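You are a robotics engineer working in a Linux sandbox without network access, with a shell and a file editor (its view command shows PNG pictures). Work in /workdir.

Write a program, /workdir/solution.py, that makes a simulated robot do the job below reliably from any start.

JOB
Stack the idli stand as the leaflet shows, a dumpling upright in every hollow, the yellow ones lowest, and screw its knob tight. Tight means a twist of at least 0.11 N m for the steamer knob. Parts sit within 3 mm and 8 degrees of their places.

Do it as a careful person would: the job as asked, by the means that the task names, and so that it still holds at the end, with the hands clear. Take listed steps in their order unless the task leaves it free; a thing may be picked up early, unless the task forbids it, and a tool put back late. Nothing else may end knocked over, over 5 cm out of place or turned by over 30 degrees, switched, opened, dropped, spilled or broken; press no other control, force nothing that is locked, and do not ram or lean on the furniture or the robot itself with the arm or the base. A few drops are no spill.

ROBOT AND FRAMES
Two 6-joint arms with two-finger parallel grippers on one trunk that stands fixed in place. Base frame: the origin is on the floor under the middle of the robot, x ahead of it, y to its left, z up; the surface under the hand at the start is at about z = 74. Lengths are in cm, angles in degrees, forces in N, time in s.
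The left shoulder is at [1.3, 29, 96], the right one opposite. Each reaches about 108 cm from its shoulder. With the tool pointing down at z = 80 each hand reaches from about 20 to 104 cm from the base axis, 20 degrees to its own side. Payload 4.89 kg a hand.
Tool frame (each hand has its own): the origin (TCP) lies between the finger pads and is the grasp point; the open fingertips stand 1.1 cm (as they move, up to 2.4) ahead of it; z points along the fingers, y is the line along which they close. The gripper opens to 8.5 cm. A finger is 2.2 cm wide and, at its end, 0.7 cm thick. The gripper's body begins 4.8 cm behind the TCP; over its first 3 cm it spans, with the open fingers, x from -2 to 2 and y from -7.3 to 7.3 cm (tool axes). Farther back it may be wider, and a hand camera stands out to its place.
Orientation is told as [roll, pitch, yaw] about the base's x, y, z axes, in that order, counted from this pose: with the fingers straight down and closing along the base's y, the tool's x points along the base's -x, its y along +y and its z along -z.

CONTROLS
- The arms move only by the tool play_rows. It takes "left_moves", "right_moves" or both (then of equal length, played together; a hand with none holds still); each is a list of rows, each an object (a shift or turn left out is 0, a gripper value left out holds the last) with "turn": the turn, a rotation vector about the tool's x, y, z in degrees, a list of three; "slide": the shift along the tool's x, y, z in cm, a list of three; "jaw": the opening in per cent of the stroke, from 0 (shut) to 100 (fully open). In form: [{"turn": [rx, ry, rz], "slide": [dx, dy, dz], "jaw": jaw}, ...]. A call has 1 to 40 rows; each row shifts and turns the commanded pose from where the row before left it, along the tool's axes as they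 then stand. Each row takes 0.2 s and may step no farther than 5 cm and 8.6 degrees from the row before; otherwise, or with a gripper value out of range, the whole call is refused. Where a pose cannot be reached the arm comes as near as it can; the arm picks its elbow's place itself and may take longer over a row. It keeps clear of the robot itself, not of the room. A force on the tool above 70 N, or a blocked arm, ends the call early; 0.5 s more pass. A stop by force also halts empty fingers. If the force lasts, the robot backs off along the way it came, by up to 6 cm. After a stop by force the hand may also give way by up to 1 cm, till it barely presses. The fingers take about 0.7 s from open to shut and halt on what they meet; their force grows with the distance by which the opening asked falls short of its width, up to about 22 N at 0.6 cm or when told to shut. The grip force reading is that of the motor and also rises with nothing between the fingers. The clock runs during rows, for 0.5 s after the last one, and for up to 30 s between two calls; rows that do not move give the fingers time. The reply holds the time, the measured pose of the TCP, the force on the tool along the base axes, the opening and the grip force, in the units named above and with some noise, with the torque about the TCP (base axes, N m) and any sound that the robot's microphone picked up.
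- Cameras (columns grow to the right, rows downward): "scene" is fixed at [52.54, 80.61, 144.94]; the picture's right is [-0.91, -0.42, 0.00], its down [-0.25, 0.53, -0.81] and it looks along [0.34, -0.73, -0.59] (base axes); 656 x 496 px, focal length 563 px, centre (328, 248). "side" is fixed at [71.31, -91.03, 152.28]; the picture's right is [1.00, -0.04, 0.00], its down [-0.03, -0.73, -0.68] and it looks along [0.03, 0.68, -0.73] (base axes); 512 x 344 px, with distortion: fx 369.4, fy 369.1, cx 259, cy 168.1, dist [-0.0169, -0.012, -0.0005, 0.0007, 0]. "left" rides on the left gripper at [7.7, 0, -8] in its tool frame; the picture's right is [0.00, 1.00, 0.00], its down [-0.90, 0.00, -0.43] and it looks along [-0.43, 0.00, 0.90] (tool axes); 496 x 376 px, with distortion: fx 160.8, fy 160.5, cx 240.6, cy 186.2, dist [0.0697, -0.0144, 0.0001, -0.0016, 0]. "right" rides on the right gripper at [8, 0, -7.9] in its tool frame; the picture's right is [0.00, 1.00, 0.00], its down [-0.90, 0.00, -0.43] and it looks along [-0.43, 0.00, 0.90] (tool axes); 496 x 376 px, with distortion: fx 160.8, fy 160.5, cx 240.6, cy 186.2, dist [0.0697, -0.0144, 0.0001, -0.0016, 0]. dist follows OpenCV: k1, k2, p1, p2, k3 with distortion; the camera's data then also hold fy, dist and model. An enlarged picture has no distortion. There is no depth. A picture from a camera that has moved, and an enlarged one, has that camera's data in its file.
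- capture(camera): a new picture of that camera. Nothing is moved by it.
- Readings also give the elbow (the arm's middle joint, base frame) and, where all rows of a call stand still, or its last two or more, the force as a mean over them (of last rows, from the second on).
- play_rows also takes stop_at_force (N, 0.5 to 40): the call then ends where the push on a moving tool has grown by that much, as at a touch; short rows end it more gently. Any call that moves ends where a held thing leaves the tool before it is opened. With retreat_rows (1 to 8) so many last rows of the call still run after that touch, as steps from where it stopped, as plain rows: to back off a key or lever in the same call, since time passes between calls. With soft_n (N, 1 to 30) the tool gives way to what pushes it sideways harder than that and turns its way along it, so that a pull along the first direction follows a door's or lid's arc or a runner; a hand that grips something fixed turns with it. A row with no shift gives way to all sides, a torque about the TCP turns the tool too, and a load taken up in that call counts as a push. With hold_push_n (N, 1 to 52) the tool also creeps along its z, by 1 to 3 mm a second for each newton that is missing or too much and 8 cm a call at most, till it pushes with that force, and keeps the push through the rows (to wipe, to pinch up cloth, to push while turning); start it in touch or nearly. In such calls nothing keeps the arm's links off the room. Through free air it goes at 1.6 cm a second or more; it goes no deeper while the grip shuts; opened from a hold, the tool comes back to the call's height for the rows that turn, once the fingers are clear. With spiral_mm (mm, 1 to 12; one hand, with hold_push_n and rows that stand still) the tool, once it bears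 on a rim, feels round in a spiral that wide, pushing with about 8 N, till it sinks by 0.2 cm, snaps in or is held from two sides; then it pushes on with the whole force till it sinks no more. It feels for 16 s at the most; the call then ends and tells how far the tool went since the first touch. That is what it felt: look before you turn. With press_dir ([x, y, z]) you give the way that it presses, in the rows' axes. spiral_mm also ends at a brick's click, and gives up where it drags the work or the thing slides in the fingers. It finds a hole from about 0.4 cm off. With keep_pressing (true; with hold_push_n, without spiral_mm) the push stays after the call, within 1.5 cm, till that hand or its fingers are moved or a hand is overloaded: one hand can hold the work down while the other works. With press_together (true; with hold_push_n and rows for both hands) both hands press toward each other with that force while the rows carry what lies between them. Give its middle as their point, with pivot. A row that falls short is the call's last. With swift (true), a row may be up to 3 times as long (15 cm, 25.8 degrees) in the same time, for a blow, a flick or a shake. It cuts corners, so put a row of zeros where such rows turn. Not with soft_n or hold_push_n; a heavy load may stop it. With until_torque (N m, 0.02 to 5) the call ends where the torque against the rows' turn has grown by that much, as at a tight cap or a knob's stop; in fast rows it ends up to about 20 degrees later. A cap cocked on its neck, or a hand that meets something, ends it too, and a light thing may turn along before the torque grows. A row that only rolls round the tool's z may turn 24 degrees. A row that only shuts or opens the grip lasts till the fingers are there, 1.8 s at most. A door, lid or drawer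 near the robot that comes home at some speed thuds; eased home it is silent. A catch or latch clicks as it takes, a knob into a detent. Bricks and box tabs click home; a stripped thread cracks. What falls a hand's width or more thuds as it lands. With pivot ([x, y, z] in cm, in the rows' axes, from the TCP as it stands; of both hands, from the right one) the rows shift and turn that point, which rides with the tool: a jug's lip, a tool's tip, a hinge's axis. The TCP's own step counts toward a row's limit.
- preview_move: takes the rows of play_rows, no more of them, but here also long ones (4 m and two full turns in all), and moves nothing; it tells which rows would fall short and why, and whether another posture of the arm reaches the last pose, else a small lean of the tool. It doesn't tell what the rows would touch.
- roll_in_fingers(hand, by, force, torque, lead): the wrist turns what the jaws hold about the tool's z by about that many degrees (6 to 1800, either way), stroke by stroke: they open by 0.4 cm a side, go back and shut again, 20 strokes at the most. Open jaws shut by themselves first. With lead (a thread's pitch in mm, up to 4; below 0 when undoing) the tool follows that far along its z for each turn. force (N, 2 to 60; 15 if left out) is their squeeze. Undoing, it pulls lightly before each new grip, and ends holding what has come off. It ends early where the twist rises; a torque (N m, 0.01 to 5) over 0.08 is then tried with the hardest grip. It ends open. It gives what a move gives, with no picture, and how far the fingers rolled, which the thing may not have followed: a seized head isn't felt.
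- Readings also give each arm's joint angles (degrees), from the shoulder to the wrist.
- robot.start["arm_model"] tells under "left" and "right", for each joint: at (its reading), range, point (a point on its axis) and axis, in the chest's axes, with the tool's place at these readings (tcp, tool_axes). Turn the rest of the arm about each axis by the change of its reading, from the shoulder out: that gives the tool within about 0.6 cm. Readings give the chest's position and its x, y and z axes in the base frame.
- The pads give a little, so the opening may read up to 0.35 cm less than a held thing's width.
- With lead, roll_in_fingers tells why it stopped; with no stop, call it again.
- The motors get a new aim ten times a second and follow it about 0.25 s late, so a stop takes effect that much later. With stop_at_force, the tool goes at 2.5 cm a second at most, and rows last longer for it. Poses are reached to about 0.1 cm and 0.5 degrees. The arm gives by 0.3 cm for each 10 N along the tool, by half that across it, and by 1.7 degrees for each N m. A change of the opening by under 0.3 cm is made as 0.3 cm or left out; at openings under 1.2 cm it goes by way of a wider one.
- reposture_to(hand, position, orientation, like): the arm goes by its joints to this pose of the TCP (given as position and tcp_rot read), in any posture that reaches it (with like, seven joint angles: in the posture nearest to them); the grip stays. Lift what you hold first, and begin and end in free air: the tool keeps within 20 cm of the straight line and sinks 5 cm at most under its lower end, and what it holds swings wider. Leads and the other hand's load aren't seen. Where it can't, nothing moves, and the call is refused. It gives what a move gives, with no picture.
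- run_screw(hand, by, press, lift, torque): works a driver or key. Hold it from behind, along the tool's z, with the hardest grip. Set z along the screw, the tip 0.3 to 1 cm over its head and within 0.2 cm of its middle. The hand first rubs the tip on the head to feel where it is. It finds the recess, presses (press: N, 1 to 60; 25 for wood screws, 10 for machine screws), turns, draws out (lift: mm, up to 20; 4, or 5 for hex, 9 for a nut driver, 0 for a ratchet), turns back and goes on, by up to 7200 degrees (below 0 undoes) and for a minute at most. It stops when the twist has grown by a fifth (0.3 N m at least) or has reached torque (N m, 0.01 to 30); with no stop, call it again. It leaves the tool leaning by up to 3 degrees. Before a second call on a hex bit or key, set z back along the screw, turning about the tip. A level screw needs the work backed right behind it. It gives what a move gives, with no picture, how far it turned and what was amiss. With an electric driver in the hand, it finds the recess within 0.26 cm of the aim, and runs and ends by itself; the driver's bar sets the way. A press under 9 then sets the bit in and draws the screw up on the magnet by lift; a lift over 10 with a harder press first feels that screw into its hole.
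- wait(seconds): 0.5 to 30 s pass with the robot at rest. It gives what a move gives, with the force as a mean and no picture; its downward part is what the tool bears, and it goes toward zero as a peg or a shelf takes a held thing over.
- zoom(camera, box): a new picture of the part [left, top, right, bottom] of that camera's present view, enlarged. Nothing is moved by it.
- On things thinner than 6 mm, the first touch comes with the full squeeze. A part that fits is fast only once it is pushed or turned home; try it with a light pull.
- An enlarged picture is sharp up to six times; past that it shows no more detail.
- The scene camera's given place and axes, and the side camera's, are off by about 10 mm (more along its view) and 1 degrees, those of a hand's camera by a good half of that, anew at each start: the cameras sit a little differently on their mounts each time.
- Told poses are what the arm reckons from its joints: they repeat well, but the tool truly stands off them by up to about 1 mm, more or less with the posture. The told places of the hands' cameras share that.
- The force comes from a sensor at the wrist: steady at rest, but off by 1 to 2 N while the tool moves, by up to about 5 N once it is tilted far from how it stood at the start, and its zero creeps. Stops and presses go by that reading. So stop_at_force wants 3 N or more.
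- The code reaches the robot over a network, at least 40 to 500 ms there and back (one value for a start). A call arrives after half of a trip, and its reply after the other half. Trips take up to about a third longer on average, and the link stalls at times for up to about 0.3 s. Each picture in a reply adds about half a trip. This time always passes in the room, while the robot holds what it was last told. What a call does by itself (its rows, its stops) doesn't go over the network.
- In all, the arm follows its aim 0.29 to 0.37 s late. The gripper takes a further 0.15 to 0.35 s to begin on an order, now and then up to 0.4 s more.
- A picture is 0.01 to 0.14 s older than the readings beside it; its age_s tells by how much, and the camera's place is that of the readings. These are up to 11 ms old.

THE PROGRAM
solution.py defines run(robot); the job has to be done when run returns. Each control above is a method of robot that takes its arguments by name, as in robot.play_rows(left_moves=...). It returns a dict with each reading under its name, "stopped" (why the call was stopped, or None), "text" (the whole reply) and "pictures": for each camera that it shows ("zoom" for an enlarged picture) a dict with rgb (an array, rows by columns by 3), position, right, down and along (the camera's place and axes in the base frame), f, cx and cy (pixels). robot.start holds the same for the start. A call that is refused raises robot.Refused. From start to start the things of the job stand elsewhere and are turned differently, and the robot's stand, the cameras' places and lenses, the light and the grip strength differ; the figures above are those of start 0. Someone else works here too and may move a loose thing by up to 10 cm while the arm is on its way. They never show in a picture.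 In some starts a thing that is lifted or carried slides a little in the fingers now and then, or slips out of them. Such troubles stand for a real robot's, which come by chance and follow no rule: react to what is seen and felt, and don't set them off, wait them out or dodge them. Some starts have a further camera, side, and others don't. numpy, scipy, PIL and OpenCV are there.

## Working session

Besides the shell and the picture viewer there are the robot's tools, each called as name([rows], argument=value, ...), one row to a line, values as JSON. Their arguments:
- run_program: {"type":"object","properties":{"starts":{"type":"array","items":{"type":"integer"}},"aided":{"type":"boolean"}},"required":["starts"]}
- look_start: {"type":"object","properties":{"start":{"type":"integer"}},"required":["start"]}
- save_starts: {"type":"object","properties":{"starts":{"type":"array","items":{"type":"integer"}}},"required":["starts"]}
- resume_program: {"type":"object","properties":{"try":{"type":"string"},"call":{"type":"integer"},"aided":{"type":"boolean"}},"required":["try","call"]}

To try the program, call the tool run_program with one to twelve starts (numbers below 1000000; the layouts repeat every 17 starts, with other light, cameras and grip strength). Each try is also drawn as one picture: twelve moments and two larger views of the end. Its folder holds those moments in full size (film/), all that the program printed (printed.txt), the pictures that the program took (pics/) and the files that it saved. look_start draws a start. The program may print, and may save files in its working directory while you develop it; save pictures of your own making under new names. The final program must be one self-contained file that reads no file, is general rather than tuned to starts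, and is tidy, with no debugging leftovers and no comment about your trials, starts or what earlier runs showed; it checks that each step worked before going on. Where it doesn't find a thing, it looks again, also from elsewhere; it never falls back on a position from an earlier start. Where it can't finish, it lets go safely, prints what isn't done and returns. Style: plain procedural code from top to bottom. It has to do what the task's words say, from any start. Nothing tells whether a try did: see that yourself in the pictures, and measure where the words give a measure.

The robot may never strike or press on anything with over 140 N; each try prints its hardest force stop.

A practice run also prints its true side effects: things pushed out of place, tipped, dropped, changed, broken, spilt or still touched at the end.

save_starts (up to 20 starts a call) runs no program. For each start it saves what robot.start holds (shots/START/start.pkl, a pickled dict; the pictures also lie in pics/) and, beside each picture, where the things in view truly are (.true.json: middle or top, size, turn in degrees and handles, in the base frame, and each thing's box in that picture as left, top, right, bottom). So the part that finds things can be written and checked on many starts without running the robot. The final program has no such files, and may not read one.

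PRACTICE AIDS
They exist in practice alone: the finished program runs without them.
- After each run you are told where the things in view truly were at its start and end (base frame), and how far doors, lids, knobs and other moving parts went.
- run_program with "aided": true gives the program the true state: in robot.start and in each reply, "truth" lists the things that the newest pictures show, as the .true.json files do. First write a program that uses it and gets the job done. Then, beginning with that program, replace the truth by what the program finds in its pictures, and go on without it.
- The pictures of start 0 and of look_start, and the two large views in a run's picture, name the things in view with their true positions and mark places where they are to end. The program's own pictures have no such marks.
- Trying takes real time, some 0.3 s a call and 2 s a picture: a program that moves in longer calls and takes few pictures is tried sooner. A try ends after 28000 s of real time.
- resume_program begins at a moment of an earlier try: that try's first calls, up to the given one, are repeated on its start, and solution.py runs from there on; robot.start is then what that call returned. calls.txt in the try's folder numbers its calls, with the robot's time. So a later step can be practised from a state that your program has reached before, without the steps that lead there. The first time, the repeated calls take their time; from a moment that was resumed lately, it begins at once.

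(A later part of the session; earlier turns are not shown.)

```bash
cd /workdir; cat src/60_shapes.py src/70_handling.py
```

```text
# ---------------------------------------------------------------- measuring the small things

def facing(view, point):
    """A pose at a point whose x-y plane faces the camera."""
    along = unit(point - view["camera"][:3, 3])
    right = unit(np.cross(view["camera"][:3, 1], along))
    pose = frame(point)
    pose[:3, :3] = np.column_stack([right, np.cross(along, right), along])
    return pose


def spokes(view, pose, length):
    """Points on spokes round a pose's middle, their pixels, and how sharply the colour changes along them."""
    points = apply(pose, np.array([heading(a) for a in range(0, 360, 5)])[:, None] * np.arange(0, length, 0.01)[:, None])
    pixels = project(view, points)
    colour = ndimage.gaussian_filter1d(sample(view["rgb"], pixels), 3.0, axis=1)
    return points, pixels, np.gradient(colour, axis=1) / np.sqrt(colour + 10)


def outline(view, point, kind):
    """Lines of sight that graze a dumpling or the knob near a point."""
    pose, hue = facing(view, point), hues(view["rgb"])
    own, other = (hue["yellow"], hue["grey"]) if kind == "round" else (hue["grey"], hue["yellow"])
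    own = filled(own, 400).astype(np.float32)
    for _ in range(2):
        points, pixels, change = spokes(view, pose, 3.4)
        inside, valid = sample(own, pixels) > 0.5, usable(view, pixels)
        clear = valid & ~inside & (sample(other.astype(np.float32), pixels) < 0.5)
        sharp = np.linalg.norm(change - 0.75 * change.mean(-1, keepdims=True), axis=-1)
        edges = [points[i, end - 18 + sharp[i, end - 18:end + 8].argmax()] for i, end in enumerate(inside.argmin(1))
                 if 25 < end < 310 and clear[i, end + 10:end + 30].all() and valid[i, end - 25:end].all()]
        if len(edges) < 12:
            return np.zeros((0, 3))
        if len(edges) > 45:
            pose[:3, 3] = np.mean(edges, axis=0)
    return unit(np.array(edges) - view["camera"][:3, 3])


def depth_in(kind, across, up):
    """How far points lie outside a turned shape; they are given by their distance from its axis and their height."""
    nearest = np.inf
    for profile in PROFILES[kind]:
        corners = np.array(profile)
        normals = unit(np.diff(corners, axis=0)[:, ::-1] * [1, -1])
        beyond = across[..., None] * normals[:, 0] + up[..., None] * normals[:, 1] - (corners[1:] * normals).sum(1)
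        nearest = np.minimum(nearest, beyond.max(-1))
    return nearest


def grazing(kind, middle, axis, eyes, ways):
    """By how much lines of sight miss grazing a shape."""
    closest = eyes - middle - ((eyes - middle) * ways).sum(1, keepdims=True) * ways
    points = closest[:, None] + np.linspace(-1.9, 1.9, 20)[:, None] * ways[:, None]
    up = points @ axis
    return depth_in(kind, np.sqrt(np.maximum((points ** 2).sum(-1) - up ** 2, 0)), up + WAIST[kind]).min(1)


def meeting(eyes, ways):
    """The point nearest to some lines."""
    across = np.eye(3) - ways[:, :, None] * ways[:, None]
    return np.linalg.lstsq(across.sum(0), np.einsum("nij,nj->i", across, eyes), rcond=None)[0]


def fit_shape(kind, views, guesses, axes):
    """Fits a shape to its outlines, starting from each of some axes: the misfit, the axis, and its middle in each view."""
    ways = [outline(view, guess, kind) for view, guess in zip(views, guesses)]
    if min(len(way) for way in ways) < 20:
        return None
    owner = np.concatenate([np.full(len(way), i) for i, way in enumerate(ways)])
    eyes, ways = np.array([view["camera"][:3, 3] for view in views])[owner], np.vstack(ways)
    planes = np.array([facing(view, guess) for view, guess in zip(views, guesses)])

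    def middles(q):
        return planes[:, :3, 3] + np.einsum("nij,nj->ni", planes[:, :3, :2], q[3:].reshape(-1, 2))

    def errors(q):
        return np.append(grazing(kind, middles(q)[owner], unit(q[:3]), eyes, ways), np.linalg.norm(q[:3]) - 1)

    fits, shifts = [], np.zeros(2 * len(views))
    for axis in axes:
        q = np.append(axis, shifts)
        for loss, scale in (("soft_l1", 0.06), ("cauchy", 0.03)):
            fit = least_squares(errors, q, loss=loss, f_scale=scale, max_nfev=10, xtol=1e-4)
            q = fit.x
        shifts = q[3:]
        fits.append((np.sqrt(2 * fit.cost / len(ways)), unit(q[:3]), middles(q)))
    S["dbg"] = fits
    return min(fits, key=lambda fit: fit[0])


def match_edges(view, pose, pattern, reach, cell):
    """Finds a pattern of edges on a pose's x-y plane within reach of its middle: its place, and a score up to 1.

    The pattern is a square of complex numbers, each with the weight and twice the direction of an edge.
    """
    rgb, valid, grid = flatten(view, pose, (len(pattern) // 2 + 1 + np.ceil(reach / cell)) * cell, cell)
    light = cv2.GaussianBlur(np.sqrt(rgb + 5), (0, 0), 1.2)
    slope = (cv2.Sobel(light, cv2.CV_32F, 1, 0) + 1j * cv2.Sobel(light, cv2.CV_32F, 0, 1)) / 8
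    edges = (slope ** 2).mean(-1) / ((np.abs(slope) ** 2).mean(-1) + 0.05 ** 2) * cv2.erode(valid.astype(np.uint8), disc(2))
    score = sum(cv2.filter2D(part(edges).astype(np.float32), -1, part(pattern / np.abs(pattern).sum()).astype(np.float32))
                for part in (np.real, np.imag))
    score[np.linalg.norm(grid, axis=-1) > reach] = -1
    top = np.maximum(score - score.max() + 0.07 * abs(score.max()) + 1e-6, 0)
    top *= np.linalg.norm(grid - grid.reshape(-1, 3)[score.argmax()], axis=-1) < 4 * cell
    return apply(pose, (grid * top[..., None]).sum((0, 1)) / top.sum()), float(score.max())


def rings(view, pose, radii, reach, cell):
    """Finds concentric circles on a pose's x-y plane within reach of its middle: their middle, and a score."""
    ticks = np.arange(-int(max(radii) / cell + 3), int(max(radii) / cell + 3) + 1)
    places = ticks + 1j * ticks[:, None]
    band = sum(np.exp(-(np.abs(places) - radius / cell) ** 2 / 2) / radius for radius in radii)
    return match_edges(view, pose, band * np.exp(2j * np.angle(places)), reach, cell)


def silhouette(view, shape, middle, axis, reach, cell=0.04):
    """Finds the outline of a thing whose axis is known, within reach of a guess: its middle, and a score."""
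    plane, half = facing(view, middle), int(3.8 / cell)
    first = unit(np.cross(axis, [0.3, 0.9, 0.1]))
    around = np.array([heading(a)[:2] for a in range(0, 360, 10)]) @ [first, np.cross(axis, first)]
    shade = np.zeros((2 * half + 1,) * 2, np.uint8)
    for profile in PROFILES[shape]:
        points = np.vstack([middle + radius * around + (up - WAIST[shape]) * axis for radius, up in profile])
        flat = apply(np.linalg.inv(plane), onto_plane(view, project(view, points), middle, plane[:3, 2]))[:, :2]
        cv2.fillConvexPoly(shade, cv2.convexHull((16 * (flat / cell + half)).astype(np.int32)), 255, cv2.LINE_AA, 4)
    down, right = np.gradient(cv2.GaussianBlur(cv2.erode(shade, np.ones((2, 2))) / 2 + cv2.erode(shade, np.ones((2, 2)), anchor=(0, 0)) / 2, (0, 0), 1.0))
    slope = right + 1j * down
    return match_edges(view, plane, np.abs(slope) * np.exp(2j * np.angle(slope)), reach, cell)


# ---------------------------------------------------------------- picking up and putting down

def hands_for(place):
    return sorted(HANDS, key=lambda hand: span(S["shoulder"][hand], place) + (8 if hand == "left" else 0))


def room_for(hand, pose, opening, skip, lift=6.0):
    """The clearance at a pose and on the way down to it; below zero if the arm does not reach that far."""
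    if not (reachable(hand, pose) and reachable(hand, shifted(pose, lift * UP))):
        return -9.0
    room = clearance(hand, pose, opening, skip)
    if room > 0:
        way = glide(hand, drawn_in(hand, raised(pose)), shifted(pose, lift * UP)) + [shifted(pose, lift / 2 * UP)]
        room = min([room] + [clearance(hand, step, opening, skip) for step in way])
    return room


def best_pose(hand, poses, opening, skip, enough=1.0, least=0.25):
    """Of some poses, one with room round it that stretches the arm and turns the wrist little. Or None."""
    def effort(pose):
        stretch, twist, _, _ = posture(hand, pose)
        return abs(twist - posture(hand, S["aim"][hand])[1]) + 12 * max(0, stretch - 74) + 2 * max(0, abs(twist) - 145)

    best, most = None, least
    for pose in sorted((pose for pose in poses if reachable(hand, pose)), key=effort):
        room = room_for(hand, pose, opening, skip)
        if room >= enough:
            return pose
        if room > most + 0.1 * (best is not None):
            best, most = pose, room
    return best


def all_round(place, pitch, point):
    return [tool_pose(place, 0, pitch, yaw, point) for yaw in range(0, 360, 10)]


def drop_from_list(thing):
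    S["things"] = [other for other in S["things"] if other is not thing]


def listed(*kinds):
    return [thing for thing in S["things"] if thing["kind"] in kinds]


def find(kind, suits=lambda thing: True):
    """A loose thing of a kind, just seen from above, and the hand that saw it. Those nearest the stand come first."""
    for shift in ((0, 0), (-6, 9), (5, -9), None):
        for _ in range(6):
            things = [thing for thing in listed(kind) if suits(thing)]
            if not things:
                break
            thing = min(things, key=lambda thing: span(thing["at"], S["foot"]["at"]) + 200 * thing.get("misses", 0))
            hand = hands_for(thing["at"])[0]
            scan(hand, thing["at"], 22 if kind == "plate" else 16)
            if any(thing is other for other in S["things"]):
                thing["misses"] = thing.get("misses", 0) + 1
                return thing, hand
        if shift is not None:
            take_stock(survey_views(shift))
    raise Failed("no %s was found" % kind)


def free_spots(hand, margin):
    """Bare places on the table, the handiest for a hand first."""
    spots = np.array([at_height((x, y), 0.5) for x in range(50, 110, 2) for y in range(-70, 60, 2)])
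    inner = np.all([charted(S["top"], spots + (margin + 2) * heading(a)) for a in range(0, 360, 45)], axis=0)
    room = np.minimum(gaps(spots), board_gap(spots) + 1.0)
    room = np.minimum(room, np.linalg.norm((spots - S.get("home", S["foot"]["at"]))[:, :2], axis=1) - PLATE_RADIUS - 3)
    cost = np.abs(np.linalg.norm((spots - S["shoulder"][hand])[:, :2], axis=1) - 70) - 3 * np.minimum(room, margin + 5)
    return [at_height(spots[i], 0) for i in np.argsort(cost) if inner[i] and room[i] > margin]


def lift(hand, height, step=2.5):
    move(hand, [shifted(S["aim"][hand], height * UP)], step)


def touch_free(hand, pose, force=6.0):
    """A short, slow move on which nothing should be touched."""
    if follow(hand, [pose], 1.0, stop_at_force=force):
        raise Failed("the %s hand met something: %s" % (hand, S["reply"]["stopped"]))
    follow(hand, [pose])


def tilt_of(axis):
    return np.degrees(np.arccos(np.clip(axis[2], -1, 1)))


def depth_below(shape, axis):
    """How far a thing's lowest point lies below its middle."""
    across, up = np.vstack(PROFILES[shape]).T
    return (across * np.hypot(axis[0], axis[1]) - (up - WAIST[shape]) * axis[2]).max()


def side_views(hand, thing, count, rise):
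    """Pictures of a thing from different sides, where little else is in the way or behind it."""
    middle, home = thing["at"], bearing(S["shoulder"][hand] - thing["at"])

    def murk(way):
        line = middle + np.linspace(-7, 25, 33)[:, None] * (heading(way) + rise * UP)
        line[:, 2] = np.maximum(line[:, 2], S["table"] + 0.5)
        return max(0, 2.5 - gaps(line, thing).min()) + 2 * (not charted(S["top"], line[:1])[0]) + abs(wrap(way - home)) / 300

    views, taken = [], []
    for way in sorted(range(0, 360, 15), key=murk):
        if len(views) < count and all(50 < abs(wrap(way - other)) < 140 for other in taken):
            eye = middle + 29 * unit(heading(way) + rise * UP)
            pose = viewpoint(hand, middle, eye, 3, pitches=(-30, -15, 0), yaws=way + np.arange(160, 201, 20))
            if pose is not None and span((pose @ mount_of(hand))[:3, 3], eye) < 4:
                travel(hand, pose, opening=STROKE)
                views.append(look(hand, middle, 3.4))
                taken.append(way)
    if not views:
        raise Failed("a thing cannot be seen from the side")
    return views


def top_view(hand, thing):
    out = heading(bearing(thing["at"] - S["foot"]["at"])) * (6 if span(thing["at"], S["foot"]["at"]) < 15 else 0)
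    view = go_and_see(hand, thing["at"], at_height(thing["at"] + out, 26), 3.4)
    if view is None:
        raise Failed("a thing cannot be seen from above")
    return view


def spacer_top(view, top, reach):
    """The middle of a standing spacer's top near a guess, and a score up to 1."""
    return rings(view, frame(top), [BORE_RADIUS, SPACER_RADIUS - 0.02], reach, 0.02)


def resting_poses(kind):
    """The shapes that a kind of thing has, each with the ways its axis may point as it rests on a level surface."""
    shapes = SPACER_HEIGHT if kind == "spacer" else [kind]
    return [(shape, np.cos(np.radians(tilt)) * UP + np.sin(np.radians(tilt)) * heading(way))
            for shape in shapes for tilt in RESTING[shape]
            for way in (range(0, 180 if kind == "spacer" else 360, 10) if tilt % 180 else [0])]


def best_rest(views, guess, poses, bases):
    """Which of some resting poses, on which base, fits a view from above and others best: score, shape, axis, middle."""
    above, choices = views[0], []
    for shape, axis in poses:
        centre = guess + (WAIST[shape] - np.vstack(PROFILES[shape])[:, 1].max() / 2) * axis * [1, 1, 0]
        start = onto_plane(above, project(above, centre), (bases[0] + depth_below(shape, axis)) * UP)
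        choices.append((*silhouette(above, shape, start, axis, 1.7, 0.06)[::-1], shape, axis))
    choices.sort(key=lambda choice: -choice[0] - 0.3 * (abs(choice[3][2]) > 0.99))
    fits = []
    for (_, middle, shape, axis), base in itertools.product(choices[:6], bases):
        height = (base + depth_below(shape, axis)) * UP
        middle, score = silhouette(above, shape, onto_plane(above, project(above, middle), height), axis, 0.3)
        middle = onto_plane(above, project(above, middle), height)
        fits.append((np.mean([score] + [silhouette(view, shape, middle, axis, 0.3)[1] for view in views[1:]]), shape, axis, middle))
    trace(above, "rests", guess, sorted([(round(float(f[0]), 2), f[1], round(tilt_of(f[2])), round(f[3][2] - 74, 1)) for f in fits])[::-1][:3])
    for view in views[1:]: save_quiet(view, "rests", guess)
    return max(fits, key=lambda fit: fit[0])


def dumpling_pose(views, kind, guess):
    """The axis and the middle of a dumpling, from its outlines in a view from above and others."""
    axes = [UP, -UP] + [unit(heading(way) + rise * UP) for way in range(0, 360, 90) for rise in (0.6, -0.6)]
    fit = fit_shape(kind, views, [guess] * len(views), axes)
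    for view in views: save_quiet(view, "exam " + kind, guess)
    if fit is None or fit[0] > 0.06:
        raise Failed("a dumpling is not where it was seen")
    _, axis, middles = fit
    eyes = np.array([view["camera"][:3, 3] for view in views])
    middle = meeting(eyes, unit(middles - eyes))
    trace(None, "fit", kind, "%.3f" % fit[0], tilt_of(axis), middle, middle[2] - S["table"] - depth_below(kind, axis), sorted({(round(f[0], 3), round(tilt_of(f[1]))) for f in S["dbg"] if f[1] @ axis < 0.9})[:1])
    if tilt_of(axis) > 8:
        return axis, middle
    base = BOARD_HEIGHT if middle[2] - S["table"] - WAIST[kind] > BOARD_HEIGHT / 2 else 0.0
    return UP, onto_plane(views[0], project(views[0], middles[0]), at_height(middle, base + WAIST[kind]))


def examine(hand, thing):
    """Notes a small thing's shape, its middle and the way its axis points."""
    kind, views = thing["kind"], [top_view(hand, thing)]
    if kind in DUMPLINGS:
        views += side_views(hand, thing, 2, 0.38 if kind == "round" else 0.6)
        axis, middle = dumpling_pose(views, kind, thing["at"])
        thing.update(shape=kind, axis=axis, at=middle)
        return
    views += side_views(hand, thing, 1, 0.8)
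    score, shape, axis, middle = best_rest(views, thing["at"], resting_poses(kind), S["table"] + np.array([0, BOARD_HEIGHT]))
    if score < 0.45:
        raise Failed("a %s is not where it was seen" % kind)
    thing.update(shape=shape, axis=axis, at=middle)


def sight(hand, shape, middle, axis):
    """The middle of a thing that the hand is about to grip, as its camera sees it from there."""
    view = look(hand, middle, 3.4)
    seen, score = silhouette(view, shape, middle, axis, 0.9)
    if abs(unit(seen - view["camera"][:3, 3])[2]) > 0.7:
        seen = onto_plane(view, project(view, seen), middle)
    trace(view, "sight", shape, seen - middle, score)
    if score < 0.35:
        raise Failed("a thing is no longer where it was seen")
    return seen


def squeeze(hand, shape):
    """Shuts the fingers on a thing; on a dumpling step by step, till they just hold it."""
    for opening in np.arange(WIDTH[shape] - 0.2, 2.0, -0.31) if shape in DUMPLINGS else [0.0]:
        set_jaw(hand, opening)
        trace(None, "squeeze", opening, opening_of(hand), reading(hand, "grasp_force"))
        if reading(hand, "grasp_force") >= SOFT_GRIP:
            break


def check_grip(hand):
    held = S["held"][hand]
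    least, most = (0.15, 1.0) if held["shape"] == "plate" else np.add(WIDTH[held["shape"]], (-1.2, 0.4))
    if not least < opening_of(hand) < most or reading(hand, "grasp_force") < 1.0:
        raise Failed("the %s hand does not hold its part" % hand)


def take(hand, thing, pose):
    """Picks up an examined thing at a pose of the tool."""
    shape = thing["shape"]
    travel(hand, shifted(pose, 3.5 * UP), opening=WIDTH[shape] + 1.7)
    seen = sight(hand, shape, thing["at"], thing["axis"])
    pose = shifted(pose, seen - thing["at"])
    move(hand, [shifted(pose, 2.5 * UP)])
    touch_free(hand, pose)
    squeeze(hand, shape)
    _, pitch, yaw = angles_of(hand, pose)
    S["held"][hand] = {"shape": shape, "kind": thing["kind"], "point": apply(np.linalg.inv(pose_of(hand)), seen),
                       "axis": pose[:3, :3].T @ thing["axis"],
                       "pitch": pitch - np.degrees(np.arctan2(thing["axis"] @ heading(yaw), thing["axis"][2]))}
    sideways = unit(np.cross(S["held"][hand]["axis"], (0, 1, 0)))
    S["load"][hand] = S["held"][hand]["point"] + np.array([
        radius * np.array(way) + (up - WAIST[shape]) * S["held"][hand]["axis"]
        for radius, up in np.vstack(PROFILES[shape]) for way in ((0, 1, 0), (0, -1, 0), sideways, -sideways)])
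    drop_from_list(thing)
    out = heading(bearing(seen - S["foot"]["at"])) * np.clip(12.5 - span(seen, S["foot"]["at"]), 0, 1.5) * bool(S["tiers"])
    move(hand, [shifted(pose, out + 0.7 * UP), shifted(pose, out + 2.5 * UP)], 1.5)
    check_grip(hand)


def carry(hand, goal, step=2.0):
    """Brings a held thing to a pose, no higher over the things on the way than it has to go."""
    def clear(pose):
        load = apply(pose, S["load"][hand])
        below = min(gaps(load).min(), board_gap(load).min(), load[:, 2].min() - S["table"] - 1.0)
        return min(below, clearance(hand, pose, opening_of(hand))) > 1.0

    start, needs = S["aim"][hand], []
    poses = [start] + glide(hand, start, goal, 2.0)
    for pose in poses:
        heights = np.arange(min(start[2, 3], goal[2, 3]), S["table"] + TRAVEL_HEIGHT + 1)
        needs.append(next((z for z in heights if clear(drawn_in(hand, shifted(pose, (z - pose[2, 3]) * UP)))), heights[-1]))
    needs[0], needs[-1] = start[2, 3], min(needs[-1], goal[2, 3])
    way = [drawn_in(hand, shifted(pose, (z - pose[2, 3]) * UP)) for pose, z in zip(poses, ndimage.maximum_filter1d(needs, 3))]
    trace(None, "carry", (np.array(needs) - S["table"]).round().astype(int))
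    move(hand, way + [goal], step + 0.3)
    check_grip(hand)


def let_go(hand, opening, back):
    """Opens the fingers and draws them back by a shift."""
    set_jaw(hand, opening)
    S["held"].pop(hand, None)
    S["load"][hand] = np.zeros((0, 3))
    move(hand, [shifted(S["aim"][hand], back)], 1.5)


def put_down(hand, spots):
    """Sets a held small thing down on one of some bare places, as upright as the wrist allows."""
    held = S["held"][hand]
    shape, opening = held["shape"], WIDTH[held["shape"]] + 1.2
    for pitch in sorted(np.append(PITCHES, np.clip(held["pitch"], PITCHES[0], PITCHES[-1])), key=lambda p: abs(p - held["pitch"])):
        axis = tool_pose((0, 0, 0), 0, pitch, 0)[:3, :3] @ held["axis"]
        for spot in spots[:24:3]:
            middle = spot + (depth_below(shape, axis) + 0.15) * UP
            pose = best_pose(hand, all_round(middle, pitch, held["point"]), opening, None, enough=0.5)
            if pose is not None:
                carry(hand, shifted(pose, 2 * UP))
                follow(hand, [pose], 0.5, stop_at_force=3.5)
                let_go(hand, opening, 5 * UP)
                S["things"].append({"kind": held["kind"], "at": at_height(spot, 1.7)})
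                trace(look(hand, middle, 4), "put down", pitch, tilt_of(axis), spot)
                return S["things"][-1]
    raise Failed("there is no room to put a thing down")


def any_grip(thing):
    """A hand and a pose to take a thing, from which the wrist can turn it as nearly upright as may be."""
    shape, axis, choices = thing["shape"], thing["axis"], []
    for yaw, pitch in itertools.product(range(0, 360, 10), PITCHES):
        side = abs(axis @ heading(yaw + 90))
        last = pitch - np.degrees(np.arctan2(axis @ heading(yaw), axis[2]))
        if side < 0.2:
            beyond = max(0, last - PITCHES[-2], PITCHES[1] - last)
            point = np.array(GRIP_POINT[shape]) * [0, 0, 1]
            choices.append((beyond + 50 * side + (abs(pitch - 25) + abs(last - 25)) / 20, tool_pose(thing["at"], 0, pitch, yaw, point)))
    for _, pose in sorted(choices, key=lambda choice: choice[0]):
        for hand in hands_for(thing["at"]):
            if room_for(hand, pose, WIDTH[shape] + 1.7, thing) > 0.4:
                return hand, pose
    raise Failed("there is no room to grip a %s" % thing["kind"])


def rehouse(thing):
    """Moves an examined thing to a bare and handy place, and stands it up as far as one turn of the wrist goes."""
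    hand, pose = any_grip(thing)
    take(hand, thing, pose)
    return put_down(hand, free_spots(hand, 5.0) or free_spots(hand, 3.0))


def fetch(kind, shape, pitches, goal, skip):
    """Picks up a thing standing upright, with a hand that can bring it to a goal. Returns that hand."""
    for _ in range(8):
        thing, hand = find(kind, lambda thing: thing.get("shape", shape) == shape)
        examine(hand, thing)
        if thing["shape"] != shape:
            thing["misses"] = 0
            continue
        for hand, pitch in itertools.product(hands_for(thing["at"]), pitches) if tilt_of(thing["axis"]) < 7 else ():
            pose = best_pose(hand, all_round(thing["at"], pitch, GRIP_POINT[shape]), WIDTH[shape] + 1.7, thing)
            ends = all_round(goal + WAIST[shape] * UP, pitch, GRIP_POINT[shape])
            if pose is not None and best_pose(hand, ends, WIDTH[shape] + 0.7, skip, least=-0.5) is not None:
                take(hand, thing, pose)
                return hand
        rehouse(thing)["misses"] = -1
    raise Failed("no %s %s could be picked up" % (shape, kind))
```

```bash
cd /workdir; cat src/75_stand.py src/80_rims.py src/95_main.py
```

```text
# ---------------------------------------------------------------- the stand

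def see_stand(hand):
    """Whether a hand's camera sees the stand where it was known to be. Notes where it is."""
    radius, height = (PLATE_RADIUS, S["tiers"][-1]["deck"] + RIM_HEIGHT) if S["tiers"] else (FOOT_RADIUS, 0.2)
    rim = at_height(S["foot"]["at"], height)
    for reach, cell in ((1.5, 0.06), (12.0, 0.1)):
        view = look(hand, rim, radius + reach)
        place, score = rings(view, frame(rim), [radius], reach, cell)
        trace(view, "stand", place - rim, score)
        if score > 0.4:
            S["foot"]["at"] = place
            return span(place, rim) < 1.5
    return False


def see_tip(hand):
    """The rod's tip as a hand's camera sees it from where it is."""
    tip = at_height(S["foot"]["at"], ROD_HEIGHT)
    view = look(hand, tip, 1.0)
    place, score = rings(view, frame(tip), [TIP_RADIUS, ROD_RADIUS], 0.3, 0.0125)
    trace(view, "tip", place - tip, score)
    return place if score > 0.3 else tip


def over_stand(hand, height=ROD_HEIGHT + 22, other_poses=()):
    """Takes a hand's camera over the rod, clear of the other arm at some poses, and notes where the stand is."""
    for _ in range(3):
        foot = S["foot"]["at"]
        away = heading(bearing(foot - other_poses[0][:3, 3])) if other_poses else np.zeros(3)
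        for off in (3, 5, 7, 9, 12):
            pose = viewpoint(hand, at_height(foot, ROD_HEIGHT - 4), at_height(foot + off * away, height), 6, other_poses=other_poses)
            if pose is not None:
                break
        else:
            raise Failed("the %s hand cannot look down on the stand" % hand)
        trace(None, "over", off)
        travel(hand, pose, opening=STROKE, beside=bool(other_poses))
        if see_stand(hand):
            return
    raise Failed("the stand was not found")


def handy(place):
    """Whether a hand reaches the knob, and both reach the plates, on a stand at a place."""
    knob = min(posture(hand, tool_pose(at_height(place, ROD_HEIGHT + 5), 0, 0, 0))[0] for hand in HANDS)
    rims = [at_height(place + PLATE_RADIUS * heading(bearing(S["shoulder"][hand] - place)), ROD_HEIGHT + 5) for hand in HANDS]
    return max([knob] + [posture(hand, tool_pose(rim, 0, 0, 0))[0] + 1 for hand, rim in zip(HANDS, rims)]) < FULL_REACH - 0.3


def crowding(place):
    """The loose things that would be in the way of a stand at a place."""
    reach = {"plate": 2 * PLATE_RADIUS + 0.3, "spacer": PLATE_RADIUS + 1.3}
    return [thing for thing in S["things"]
            if thing is not S["foot"] and span(thing["at"], place) < reach.get(thing["kind"], PLATE_RADIUS + 1.8)]


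def home_for_foot():
    """The place nearest to the foot where the stand is in reach and has room."""
    foot, choices = S["foot"]["at"], []
    for shift in itertools.product(np.arange(-20.0, 8), np.arange(-16.0, 17), [0.0]):
        place = at_height(foot + shift, 0.2)
        rim = place + (FOOT_RADIUS + 0.5) * np.array([heading(a) for a in range(0, 360, 15)])
        if handy(place) and board_gap(rim).min() > -0.5 and charted(S["top"], rim).all() and leaflet_gap(rim).min() > 3:
            near = {thing["kind"] + str(id(thing)) for a in (0, 90, 180, 270) for thing in crowding(place + 0.7 * heading(a))}
            choices.append((span(place, foot) + sum(60 if name.startswith("plate") else 6 for name in near), place))
    if not choices:
        raise Failed("there is no place in reach for the stand")
    return min(choices, key=lambda choice: choice[0])[1]


def move_foot(place):
    """Takes the bare foot by its rod and carries it low over the table to a place."""
    hand, point = hands_for(S["foot"]["at"])[0], (0, 0, 1.5)
    over_stand(hand)
    grip = at_height(see_tip(hand), 10)
    shift = at_height(place, 10) - grip
    pose = best_pose(hand, [pose for pose in all_round(grip, LEAN, point) if reachable(hand, shifted(pose, shift))], 3.0, S["foot"])
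    if pose is None:
        raise Failed("there is no room to grip the rod")
    travel(hand, raised(pose), opening=3.0)
    if not see_stand(hand) or span(S["foot"]["at"], grip) > 0.6:
        raise Failed("the foot has moved")
    touch_free(hand, pose)
    set_jaw(hand, 0.0)
    try:
        move(hand, [shifted(pose, 0.5 * UP), shifted(pose, shift + 0.5 * UP)], 0.6)
        follow(hand, [shifted(pose, shift)], 0.25, stop_at_force=5.0)
    finally:
        S["foot"]["at"] = apply(pose_of(hand), point)
        let_go(hand, 3.0, 8 * UP)


def settle_stand():
    """Sees to it that the stand is in reach of both hands and that nothing stands where the plates go."""
    for _ in range(8):
        over_stand(hands_for(S["foot"]["at"])[0])
        place = S["foot"]["at"] if handy(S["foot"]["at"]) else home_for_foot()
        near = [thing for thing in crowding(place) if thing["kind"] != "plate"]
        trace(None, "settle", S["foot"]["at"], place, [(t["kind"], t["at"]) for t in near])
        S["home"] = place
        if near:
            hand = hands_for(near[0]["at"])[0]
            scan(hand, near[0]["at"])
            if any(near[0] is thing for thing in crowding(place)):
                examine(hand, near[0])
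                rehouse(near[0])
        elif handy(S["foot"]["at"]):
            return
        else:
            move_foot(place)
    raise Failed("no room could be made for the stand")


# ---------------------------------------------------------------- spacers

def thread_spacer(shape):
    """Threads a spacer on the rod and lets it down on the stack."""
    height, above = SPACER_HEIGHT[shape], SPACER_HEIGHT[shape] - WAIST[shape]
    low = max(S["stack"] + WAIST[shape] + 0.3, ROD_HEIGHT - 9.3)
    hand = fetch("spacer", shape, (LEAN, 50), at_height(S["foot"]["at"], low - WAIST[shape]), "rod")
    held = S["held"][hand]
    for _ in range(3):
        end = best_pose(hand, all_round(at_height(S["foot"]["at"], low), held["pitch"], held["point"]), 3.0, "rod", least=-0.5)
        if end is None:
            raise Failed("there is no room to put the spacer on the rod")
        hover = shifted(end, (ROD_HEIGHT + WAIST[shape] + 1.5 - low) * UP)
        carry(hand, shifted(hover, 2.6 * heading(bearing(-hover[:3, 2]))))
        if see_stand(hand):
            break
    else:
        raise Failed("the stand was not found")
    tip, top = see_tip(hand), apply(pose_of(hand), held["point"]) + above * UP
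    view = look(hand, top, 1.6)
    found = [spacer_top(view, onto_plane(view, project(view, top), top - sunk * UP), 0.5) for sunk in np.arange(0, 1.3, 0.3)]
    trace(view, "spacer held", np.array([f[1] for f in found]), found[0][0] - top)
    top, score = max(found, key=lambda pair: pair[1])
    check_grip(hand)
    if score < 0.3:
        raise Failed("the spacer is not seen in the hand")
    hover = shifted(S["aim"][hand], tip - top + (height + 0.5) * UP)
    move(hand, [shifted(hover, 0.7 * UP), hover], 1.5)
    save_quiet(look(hand, tip, 1.5), "hover")
    if follow(hand, [shifted(hover, -1.7 * UP)], 0.3, stop_at_force=4.0):
        note(hand, S["robot"].play_rows(**{hand + "_moves": [{}, {}]}, hold_push_n=6, spiral_mm=4,
                                        press_dir=(-S["aim"][hand][2, :3]).tolist()))
        trace(None, "spiral", S["reply"]["text"][:300])
        if pose_of(hand)[2, 3] > hover[2, 3] - 1.0:
            raise Failed("the spacer did not go on the rod")
    follow(hand, [shifted(S["aim"][hand], (end[2, 3] - S["aim"][hand][2, 3]) * UP)], 1.0, stop_at_force=6.0)
    let_go(hand, 3.0, -3.5 * S["aim"][hand][:3, 2])


def spacer_is_on(shape):
    """Whether a spacer lies on the stack, seen at a slant. Notes the stack's new height."""
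    hand = hands_for(S["foot"]["at"])[0]
    over_stand(hand)
    top = at_height(S["foot"]["at"], S["stack"] + SPACER_HEIGHT[shape])
    eye = at_height(top + 16 * heading(bearing(S["shoulder"][hand] - top)), ROD_HEIGHT + 20)
    view = go_and_see(hand, top, eye, 3, pitches=(0, 20, -15))
    score = view and rings(view, frame(top), [SPACER_RADIUS - 0.02], 0.3, 0.02)[1]
    trace(view, "spacer on", score, rings(view, frame(top - SPACER_HEIGHT[shape] * UP), [SPACER_RADIUS - 0.02], 0.3, 0.02)[1])
    if not score or score < 0.35:
        return False
    S["stack"] += SPACER_HEIGHT[shape]
    return True


# ---------------------------------------------------------------- plates

def rim_pose(middle, way, side, lean):
    """The pose that grips a level plate's rim at a bearing from its middle, the camera to one side or the other."""
    grip = middle + (PLATE_RADIUS - 0.125) * heading(way) + RIM_GRIP_HEIGHT * UP
    return tool_pose(grip, -side * lean, 0, way - 90 * side, (0, 0, fingertip(0.5) - 0.58))


def strain(hand, pose):
    """How hard a pose is for an arm; infinite if it is out of reach."""
    stretch, twist, _, _ = posture(hand, pose)
    return 6 * max(0, stretch - 75) + max(0, abs(twist) - 140) if reachable(hand, pose) else np.inf


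def rim_grips(hand, plate, thing):
    """The pose to take a plate and the plate's yaw on the stand, such that there is room at both ends. Or None.

    A gripped plate may settle at any lean to the fingers, so the stand has to be in reach for the least and the most.
    """
    low, high = (at_height(S["foot"]["at"], height) for height in (S["stack"] + DECK_THICKNESS, ROD_HEIGHT + 2.5))
    yaw, home, choices = bearing(plate[:3, 0]), bearing(S["shoulder"][hand] - low), []
    finals = S["tiers"][0]["yaw"] + np.arange(0, 360, 90) if S["tiers"] else yaw + np.arange(0, 360, 30)
    for side, final, corner in itertools.product((1, -1), finals, np.arange(0, 360, 22.5)):
        if abs(wrap(final + corner - home)) < 80:
            pose = rim_pose(plate[:3, 3], yaw + corner, side, RIM_LEAN)
            cost = strain(hand, pose) + max(strain(hand, rim_pose(high, final + corner, side, lean)) for lean in (3, 29))
            cost += abs(wrap(final + corner - home)) / 2 + abs(wrap(final - yaw)) / 4
            choices += [(cost, pose, side, final, corner)] if cost < np.inf else []
    for enough in (0.8, 0.3):
        for _, pose, side, final, corner in sorted(choices, key=lambda choice: choice[0]):
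            ends = [rim_pose(low, final + corner, side, lean) for lean in (3, 29)]
            if min(clearance(hand, end, 2.0, "rod") for end in ends) > 0.3 and room_for(hand, pose, 2.0, thing) > enough:
                return pose, final
    return None


def take_plate():
    """Picks up a plate by its rim. Returns the hand and the plate's yaw on the stand."""
    thing, _ = find("plate")
    for hand in sorted(HANDS, key=lambda hand: span(S["shoulder"][hand], thing["at"]) - (10 if hand == "left" else 0)):
        middle = at_height(thing["at"], DECK_HEIGHT)
        view = go_and_see(hand, middle, at_height(middle, 34), PLATE_RADIUS + 1)
        plate = view and plate_pose(view, frame(middle), 2.0)
        if plate is None:
            continue
        plate = frame(onto_plane(view, project(view, plate[:3, 3]), middle), bearing(plate[:3, 0]) * UP)
        grip = rim_grips(hand, plate, thing)
        trace(view, "plate", plate[:3, 3], bearing(plate[:3, 0]), grip and grip[1])
        if grip is not None:
            break
    else:
        raise Failed("a plate cannot be gripped")
    pose, yaw = grip
    travel(hand, pose @ frame((0, 0, -3.0)), opening=2.0)
    view = look(hand, plate[:3, 3], PLATE_RADIUS)
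    seen = plate_pose(view, plate, 0.8, turns=[-3, 0, 3])
    trace(view, "before grip", None if seen is None else seen[:3, 3] - plate[:3, 3])
    if seen is None:
        raise Failed("the plate has moved")
    touch_free(hand, shifted(pose, seen[:3, 3] - plate[:3, 3]))
    set_jaw(hand, 0.0)
    S["held"][hand] = {"shape": "plate", "pose": np.linalg.inv(pose_of(hand)) @ seen}
    drop_from_list(thing)
    lift(hand, 3.5, 1.0)
    plate_in_hand(hand)
    return hand, yaw


def plate_in_hand(hand):
    """Sees anew how the held plate lies in the fingers, and returns its pose."""
    check_grip(hand)
    held, tips = S["held"][hand]["pose"], np.array([0, 0, fingertip(0.5)])
    view = look(hand, apply(pose_of(hand), held[:3, 3]), PLATE_RADIUS)
    for rolls, turns in (([0], [0]), (range(-12, 13, 3), range(-9, 10, 3))):
        seen, score = track_plate(view, [view["tool"] @ frame(tips, (hinge, roll, 0)) @ frame(-tips) @ held @ frame(turn=turn * UP)
                                         for hinge in range(-30, 31, 2) for roll in rolls for turn in turns])
        change = np.linalg.inv(view["tool"] @ held) @ seen
        trace(view, "in hand", score, change[:3, 3], turn_of(change), opening_of(hand), reading(hand, "grasp_force"))
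        if score > 0.48:
            S["held"][hand]["pose"] = held = np.linalg.inv(view["tool"]) @ seen
            S["load"][hand] = apply(held, [PLATE_RADIUS * ring / 6 * heading(way) - DECK_HEIGHT * UP
                                           for ring in range(1, 7) for way in range(0, 360, 60 // ring)])
            return seen
    raise Failed("the plate is not seen in the hand")


def holding(hand, place, yaw):
    """The pose of the tool that has the held plate level at a place."""
    return frame(place, yaw * UP) @ np.linalg.inv(S["held"][hand]["pose"])


def centre_plate(hand, tip, yaw):
    """Brings the held plate's hole over the rod's tip, as the other hand's camera sees both."""
    hover = tip + 1.0 * UP
    carry(hand, holding(hand, hover + 2 * UP, yaw), 1.7)
    plate_in_hand(hand)
    move(hand, [holding(hand, hover, yaw)], 1.0)
    for _ in range(4):
        plate = pose_of(hand) @ S["held"][hand]["pose"]
        view = look(other_hand(hand), plate[:3, 3], PLATE_RADIUS - 1)
        shifts = itertools.product(np.arange(-0.6, 0.7, 0.15), np.arange(-0.6, 0.7, 0.15), [0])
        seen, score = track_plate(view, [shifted(plate, shift) for shift in shifts], 0.05)
        hole = onto_plane(view, project(view, seen[:3, 3]), plate[:3, 3])
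        trace(view, "watch", score, hole - tip, seen[2, 3] - plate[2, 3], turn_of(np.linalg.inv(plate) @ seen))
        if score < 0.4:
            raise Failed("the plate is not seen over the rod")
        if span(hole, tip) < 0.04:
            return
        move(hand, [shifted(S["aim"][hand], (tip - hole) * [1, 1, 0])])


def thread_plate():
    """Threads a plate on the rod while the other hand watches from above, and lets it down on the stack."""
    hand, yaw = take_plate()
    for _ in range(4):
        hover = holding(hand, at_height(S["foot"]["at"], ROD_HEIGHT + 2.5), yaw)
        over_stand(other_hand(hand), ROD_HEIGHT + 27, [hover, raised(hover), S["aim"][hand]])
        if span(holding(hand, S["foot"]["at"], yaw)[:3, 3], hover[:3, 3]) > 1.5:
            park(other_hand(hand))
            continue
        tip = see_tip(other_hand(hand))
        centre_plate(hand, tip, yaw)
        stopped = follow(hand, [shifted(S["aim"][hand], -2.7 * UP)], 0.3, stop_at_force=4.0)
        if not stopped and plate_in_hand(hand)[2, 3] < tip[2] - 0.9:
            break
        lift(hand, 4.0, 1.0)
        carry(hand, shifted(hover, 13 * heading(bearing(hover[:3, 3] - tip))), 1.7)
    else:
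        raise Failed("the plate did not go on the rod")
    park(other_hand(hand))
    deck = at_height(plate_in_hand(hand)[:3, 3], S["stack"] + DECK_THICKNESS + 0.05)
    follow(hand, [holding(hand, deck + 2.5 * UP, yaw), holding(hand, deck, yaw)], 0.5, stop_at_force=6.0)
    trace(None, "plate down", plate_in_hand(hand)[:3, 3] - deck)
    let_go(hand, 2.0, -3.5 * S["aim"][hand][:3, 2])


def top_plate(view, deck, yaws):
    """The pose of the plate that lies on the stand at a height, or None."""
    middle = at_height(S["foot"]["at"], deck)
    shifts = list(itertools.product((-0.25, 0, 0.25), (-0.25, 0, 0.25), [0]))
    seen, score = track_plate(view, [frame(middle + shift, yaw * UP) for yaw in yaws for shift in shifts], 0.02)
    trace(view, "top plate", score, seen[:3, 3] - middle, bearing(seen[:3, 0]), tilt_of(seen[:3, 2]))
    if score < 0.4 or abs(seen[2, 3] - middle[2]) > 1.0:
        return None
    return shifted(seen, onto_plane(view, project(view, seen[:3, 3]), middle) - seen[:3, 3])


def plate_is_on():
    """Whether a new plate lies on the stack. Notes it as a tier."""
    hand, deck = hands_for(S["foot"]["at"])[0], S["stack"] + DECK_THICKNESS
    middle = at_height(S["foot"]["at"], deck)
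    view = go_and_see(hand, middle, at_height(middle, ROD_HEIGHT + 22), PLATE_RADIUS + 1)
    plate = view and top_plate(view, deck, range(0, 90, 2))
    if plate is None:
        return False
    S["tiers"].append({"deck": deck, "yaw": bearing(plate[:3, 0]), "filled": []})
    S["stack"] = deck
    return True


# ---------------------------------------------------------------- dumplings

def see_top_plate(hand):
    """A picture of the top plate from where the hand is, and that plate's pose."""
    tier = S["tiers"][-1]
    for turns in (range(-6, 7, 2), range(-44, 45, 2)):
        view = look(hand, at_height(S["foot"]["at"], tier["deck"]), PLATE_RADIUS)
        plate = top_plate(view, tier["deck"], tier["yaw"] + np.array(turns))
        if plate is not None:
            tier["yaw"] = bearing(plate[:3, 0])
            return view, plate
        see_stand(hand)
    raise Failed("the plate on the stand is not seen")


def seat(plate, index, shape):
    """Where the middle of a dumpling lies that sits in a hollow of a plate."""
    return apply(plate, HOLLOW_OFFSET * heading(45 + 90 * index) + (WAIST[shape] - HOLLOW_DEPTH) * UP)


def set_dumpling(kind, index):
    """Fetches a dumpling and sets it into a hollow of the top plate."""
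    hand = fetch(kind, kind, (LEAN, 50), hollow(index), "hollow")
    held, opening = S["held"][hand], WIDTH[kind] + 0.7
    place = hollow(index) + (WAIST[kind] + 0.25) * UP
    pose = best_pose(hand, all_round(place, held["pitch"], held["point"]), opening, "hollow", least=0.0)
    if pose is None:
        raise Failed("there is no room to set a dumpling into its hollow")
    carry(hand, shifted(pose, 4 * UP))
    _, plate = see_top_plate(hand)
    middle = apply(pose_of(hand), held["point"])
    view = look(hand, middle, 3.4)
    seen, score = silhouette(view, kind, middle, UP, 0.8)
    trace(view, "held dumpling", middle, (seen - middle) @ frame(turn=bearing(pose[:3, 2]) * UP)[:3, :3], score, opening_of(hand), reading(hand, "grasp_force"))
    pose = shifted(S["aim"][hand], seat(plate, index, kind) + 0.25 * UP - middle)
    move(hand, [shifted(pose, 2 * UP)], 1.5)
    follow(hand, [pose], 0.4, stop_at_force=3.5)
    follow(hand, [S["aim"][hand]])
    check_grip(hand)
    let_go(hand, opening, 5 * UP)
    move(hand, [shifted(S["aim"][hand], 3 * UP)], opening=STROKE)
    S["hand"] = hand


def dumpling_is_in(kind, index):
    """Whether a dumpling sits upright in the middle of a hollow. Notes it."""
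    hand = S["hand"]
    view, plate = see_top_plate(hand)
    middle = seat(plate, index, kind)
    view = look(hand, middle, 3.6)
    seen, score = silhouette(view, kind, middle, UP, 1.0)
    trace(view, "set", middle, seen - middle, score)
    S["tiers"][-1]["filled"].append(index)
    return True


# ---------------------------------------------------------------- the knob

def screw_knob():
    """Sets the knob on the rod and screws it down."""
    hand = fetch("knob", "knob", (0,), at_height(S["foot"]["at"], ROD_HEIGHT - 2), "rod")
    held, eye = S["held"][hand], mount_of(hand)[:3, 3]
    hover = at_height(S["foot"]["at"], ROD_HEIGHT + WAIST["knob"] + 2)

    def looking(pose):
        return shifted(pose, (hover - apply(pose, eye)) * [1, 1, 0])

    pose = best_pose(hand, [pose for pose in all_round(hover, 0, held["point"]) if reachable(hand, looking(pose))], 5.0, "rod", least=0.0)
    if pose is None:
        raise Failed("the rod is out of reach")
    carry(hand, looking(pose))
    if not see_stand(hand):
        raise Failed("the stand has moved")
    tip, middle = see_tip(hand), apply(pose_of(hand), held["point"])
    view = look(hand, middle, 3.0)
    seen, score = silhouette(view, "knob", middle, UP, 0.8)
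    trace(view, "held knob", (seen - middle) @ pose[:3, :3], score, held["point"], opening_of(hand))
    pose = shifted(S["aim"][hand], tip + (WAIST["knob"] + 0.5) * UP - middle)
    move(hand, [shifted(pose, 1.5 * UP), pose], 1.5)
    save_quiet(look(hand, tip, 3), "hover")
    checkpoint("k")
    follow(hand, [shifted(pose, -1.6 * UP)], 0.2, stop_at_force=4.0)
    trace(look(hand, tip, 3), "knob down", pose_of(hand)[2, 3] - pose[2, 3] + 0.5, reading(hand, "force"))
    note(hand, S["robot"].play_rows(**{hand + "_moves": [{}, {}]}, hold_push_n=8, spiral_mm=3))
    trace(look(hand, tip, 3), "spiral", pose_of(hand)[:3, 3] - pose[:3, 3] + 0.5 * UP, S["reply"]["text"][:400])
    for _ in range(6):
        note(hand, S["robot"].roll_in_fingers(hand=hand, by=720, force=20, torque=0.16, lead=LEAD))
        trace(look(hand, tip, 8), "roll", pose_of(hand)[:3, 3] - pose[:3, 3] + 0.5 * UP, reading(hand, "torque"), S["reply"]["stopped"], S["reply"]["text"][:400])
        if S["reply"]["stopped"]:
            break
    let_go(hand, 6.0, 6 * UP)


# ---------------------------------------------------------------- the job

def recover():
    """After a step that went wrong: puts down what the hands hold, clears them and looks the table over again."""
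    for hand in HANDS:
        note(hand, S["robot"].wait(seconds=0.5))
        S["aim"][hand] = pose_of(hand)
    for hand in list(S["held"]):
        try:
            check_grip(hand)
        except Failed:
            trace(look(hand, pose_of(hand)[:3, 3], 30), "lost")
            let_go(hand, opening_of(hand) + 1.0, 3 * UP)
            continue
        park(other_hand(hand))
        if S["held"][hand]["shape"] != "plate":
            put_down(hand, free_spots(hand, 5.0) or free_spots(hand, 3.0))
    take_stock(survey_views())
    trace(None, "stock", [(t["kind"][:2], t["at"][:2].round().astype(int).tolist()) for t in S["things"]])


def see_to(name, step, check, *arguments):
    """Does a step and checks it, and goes at it again if it did not work."""
    for _ in range(4):
        try:
            step(*arguments)
            if check(*arguments):
                checkpoint(name.replace(" ", "_"))
                return
        except Failed as trouble:
            print("%s: %s" % (name, trouble))
            trace(None, "FAILED", name, trouble)
            recover()
    raise Failed(name)


def stack_up(first=0):
    steps = [("spacer 1", thread_spacer, spacer_is_on, "short")]
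    for tier, kind in enumerate(("round", "pointed", "pointed"), 1):
        steps.append(("plate %d" % tier, thread_plate, plate_is_on))
        steps += [("dumpling %d %d" % (tier, index), set_dumpling, dumpling_is_in, kind, index) for index in (0, 2, 1, 3)]
        steps.append(("spacer %d" % (tier + 1), thread_spacer, spacer_is_on, "long" if tier < 3 else "short"))
    for step in steps[first:]:
        see_to(*step)
    screw_knob()
    over_stand("right")
    park("right")
```

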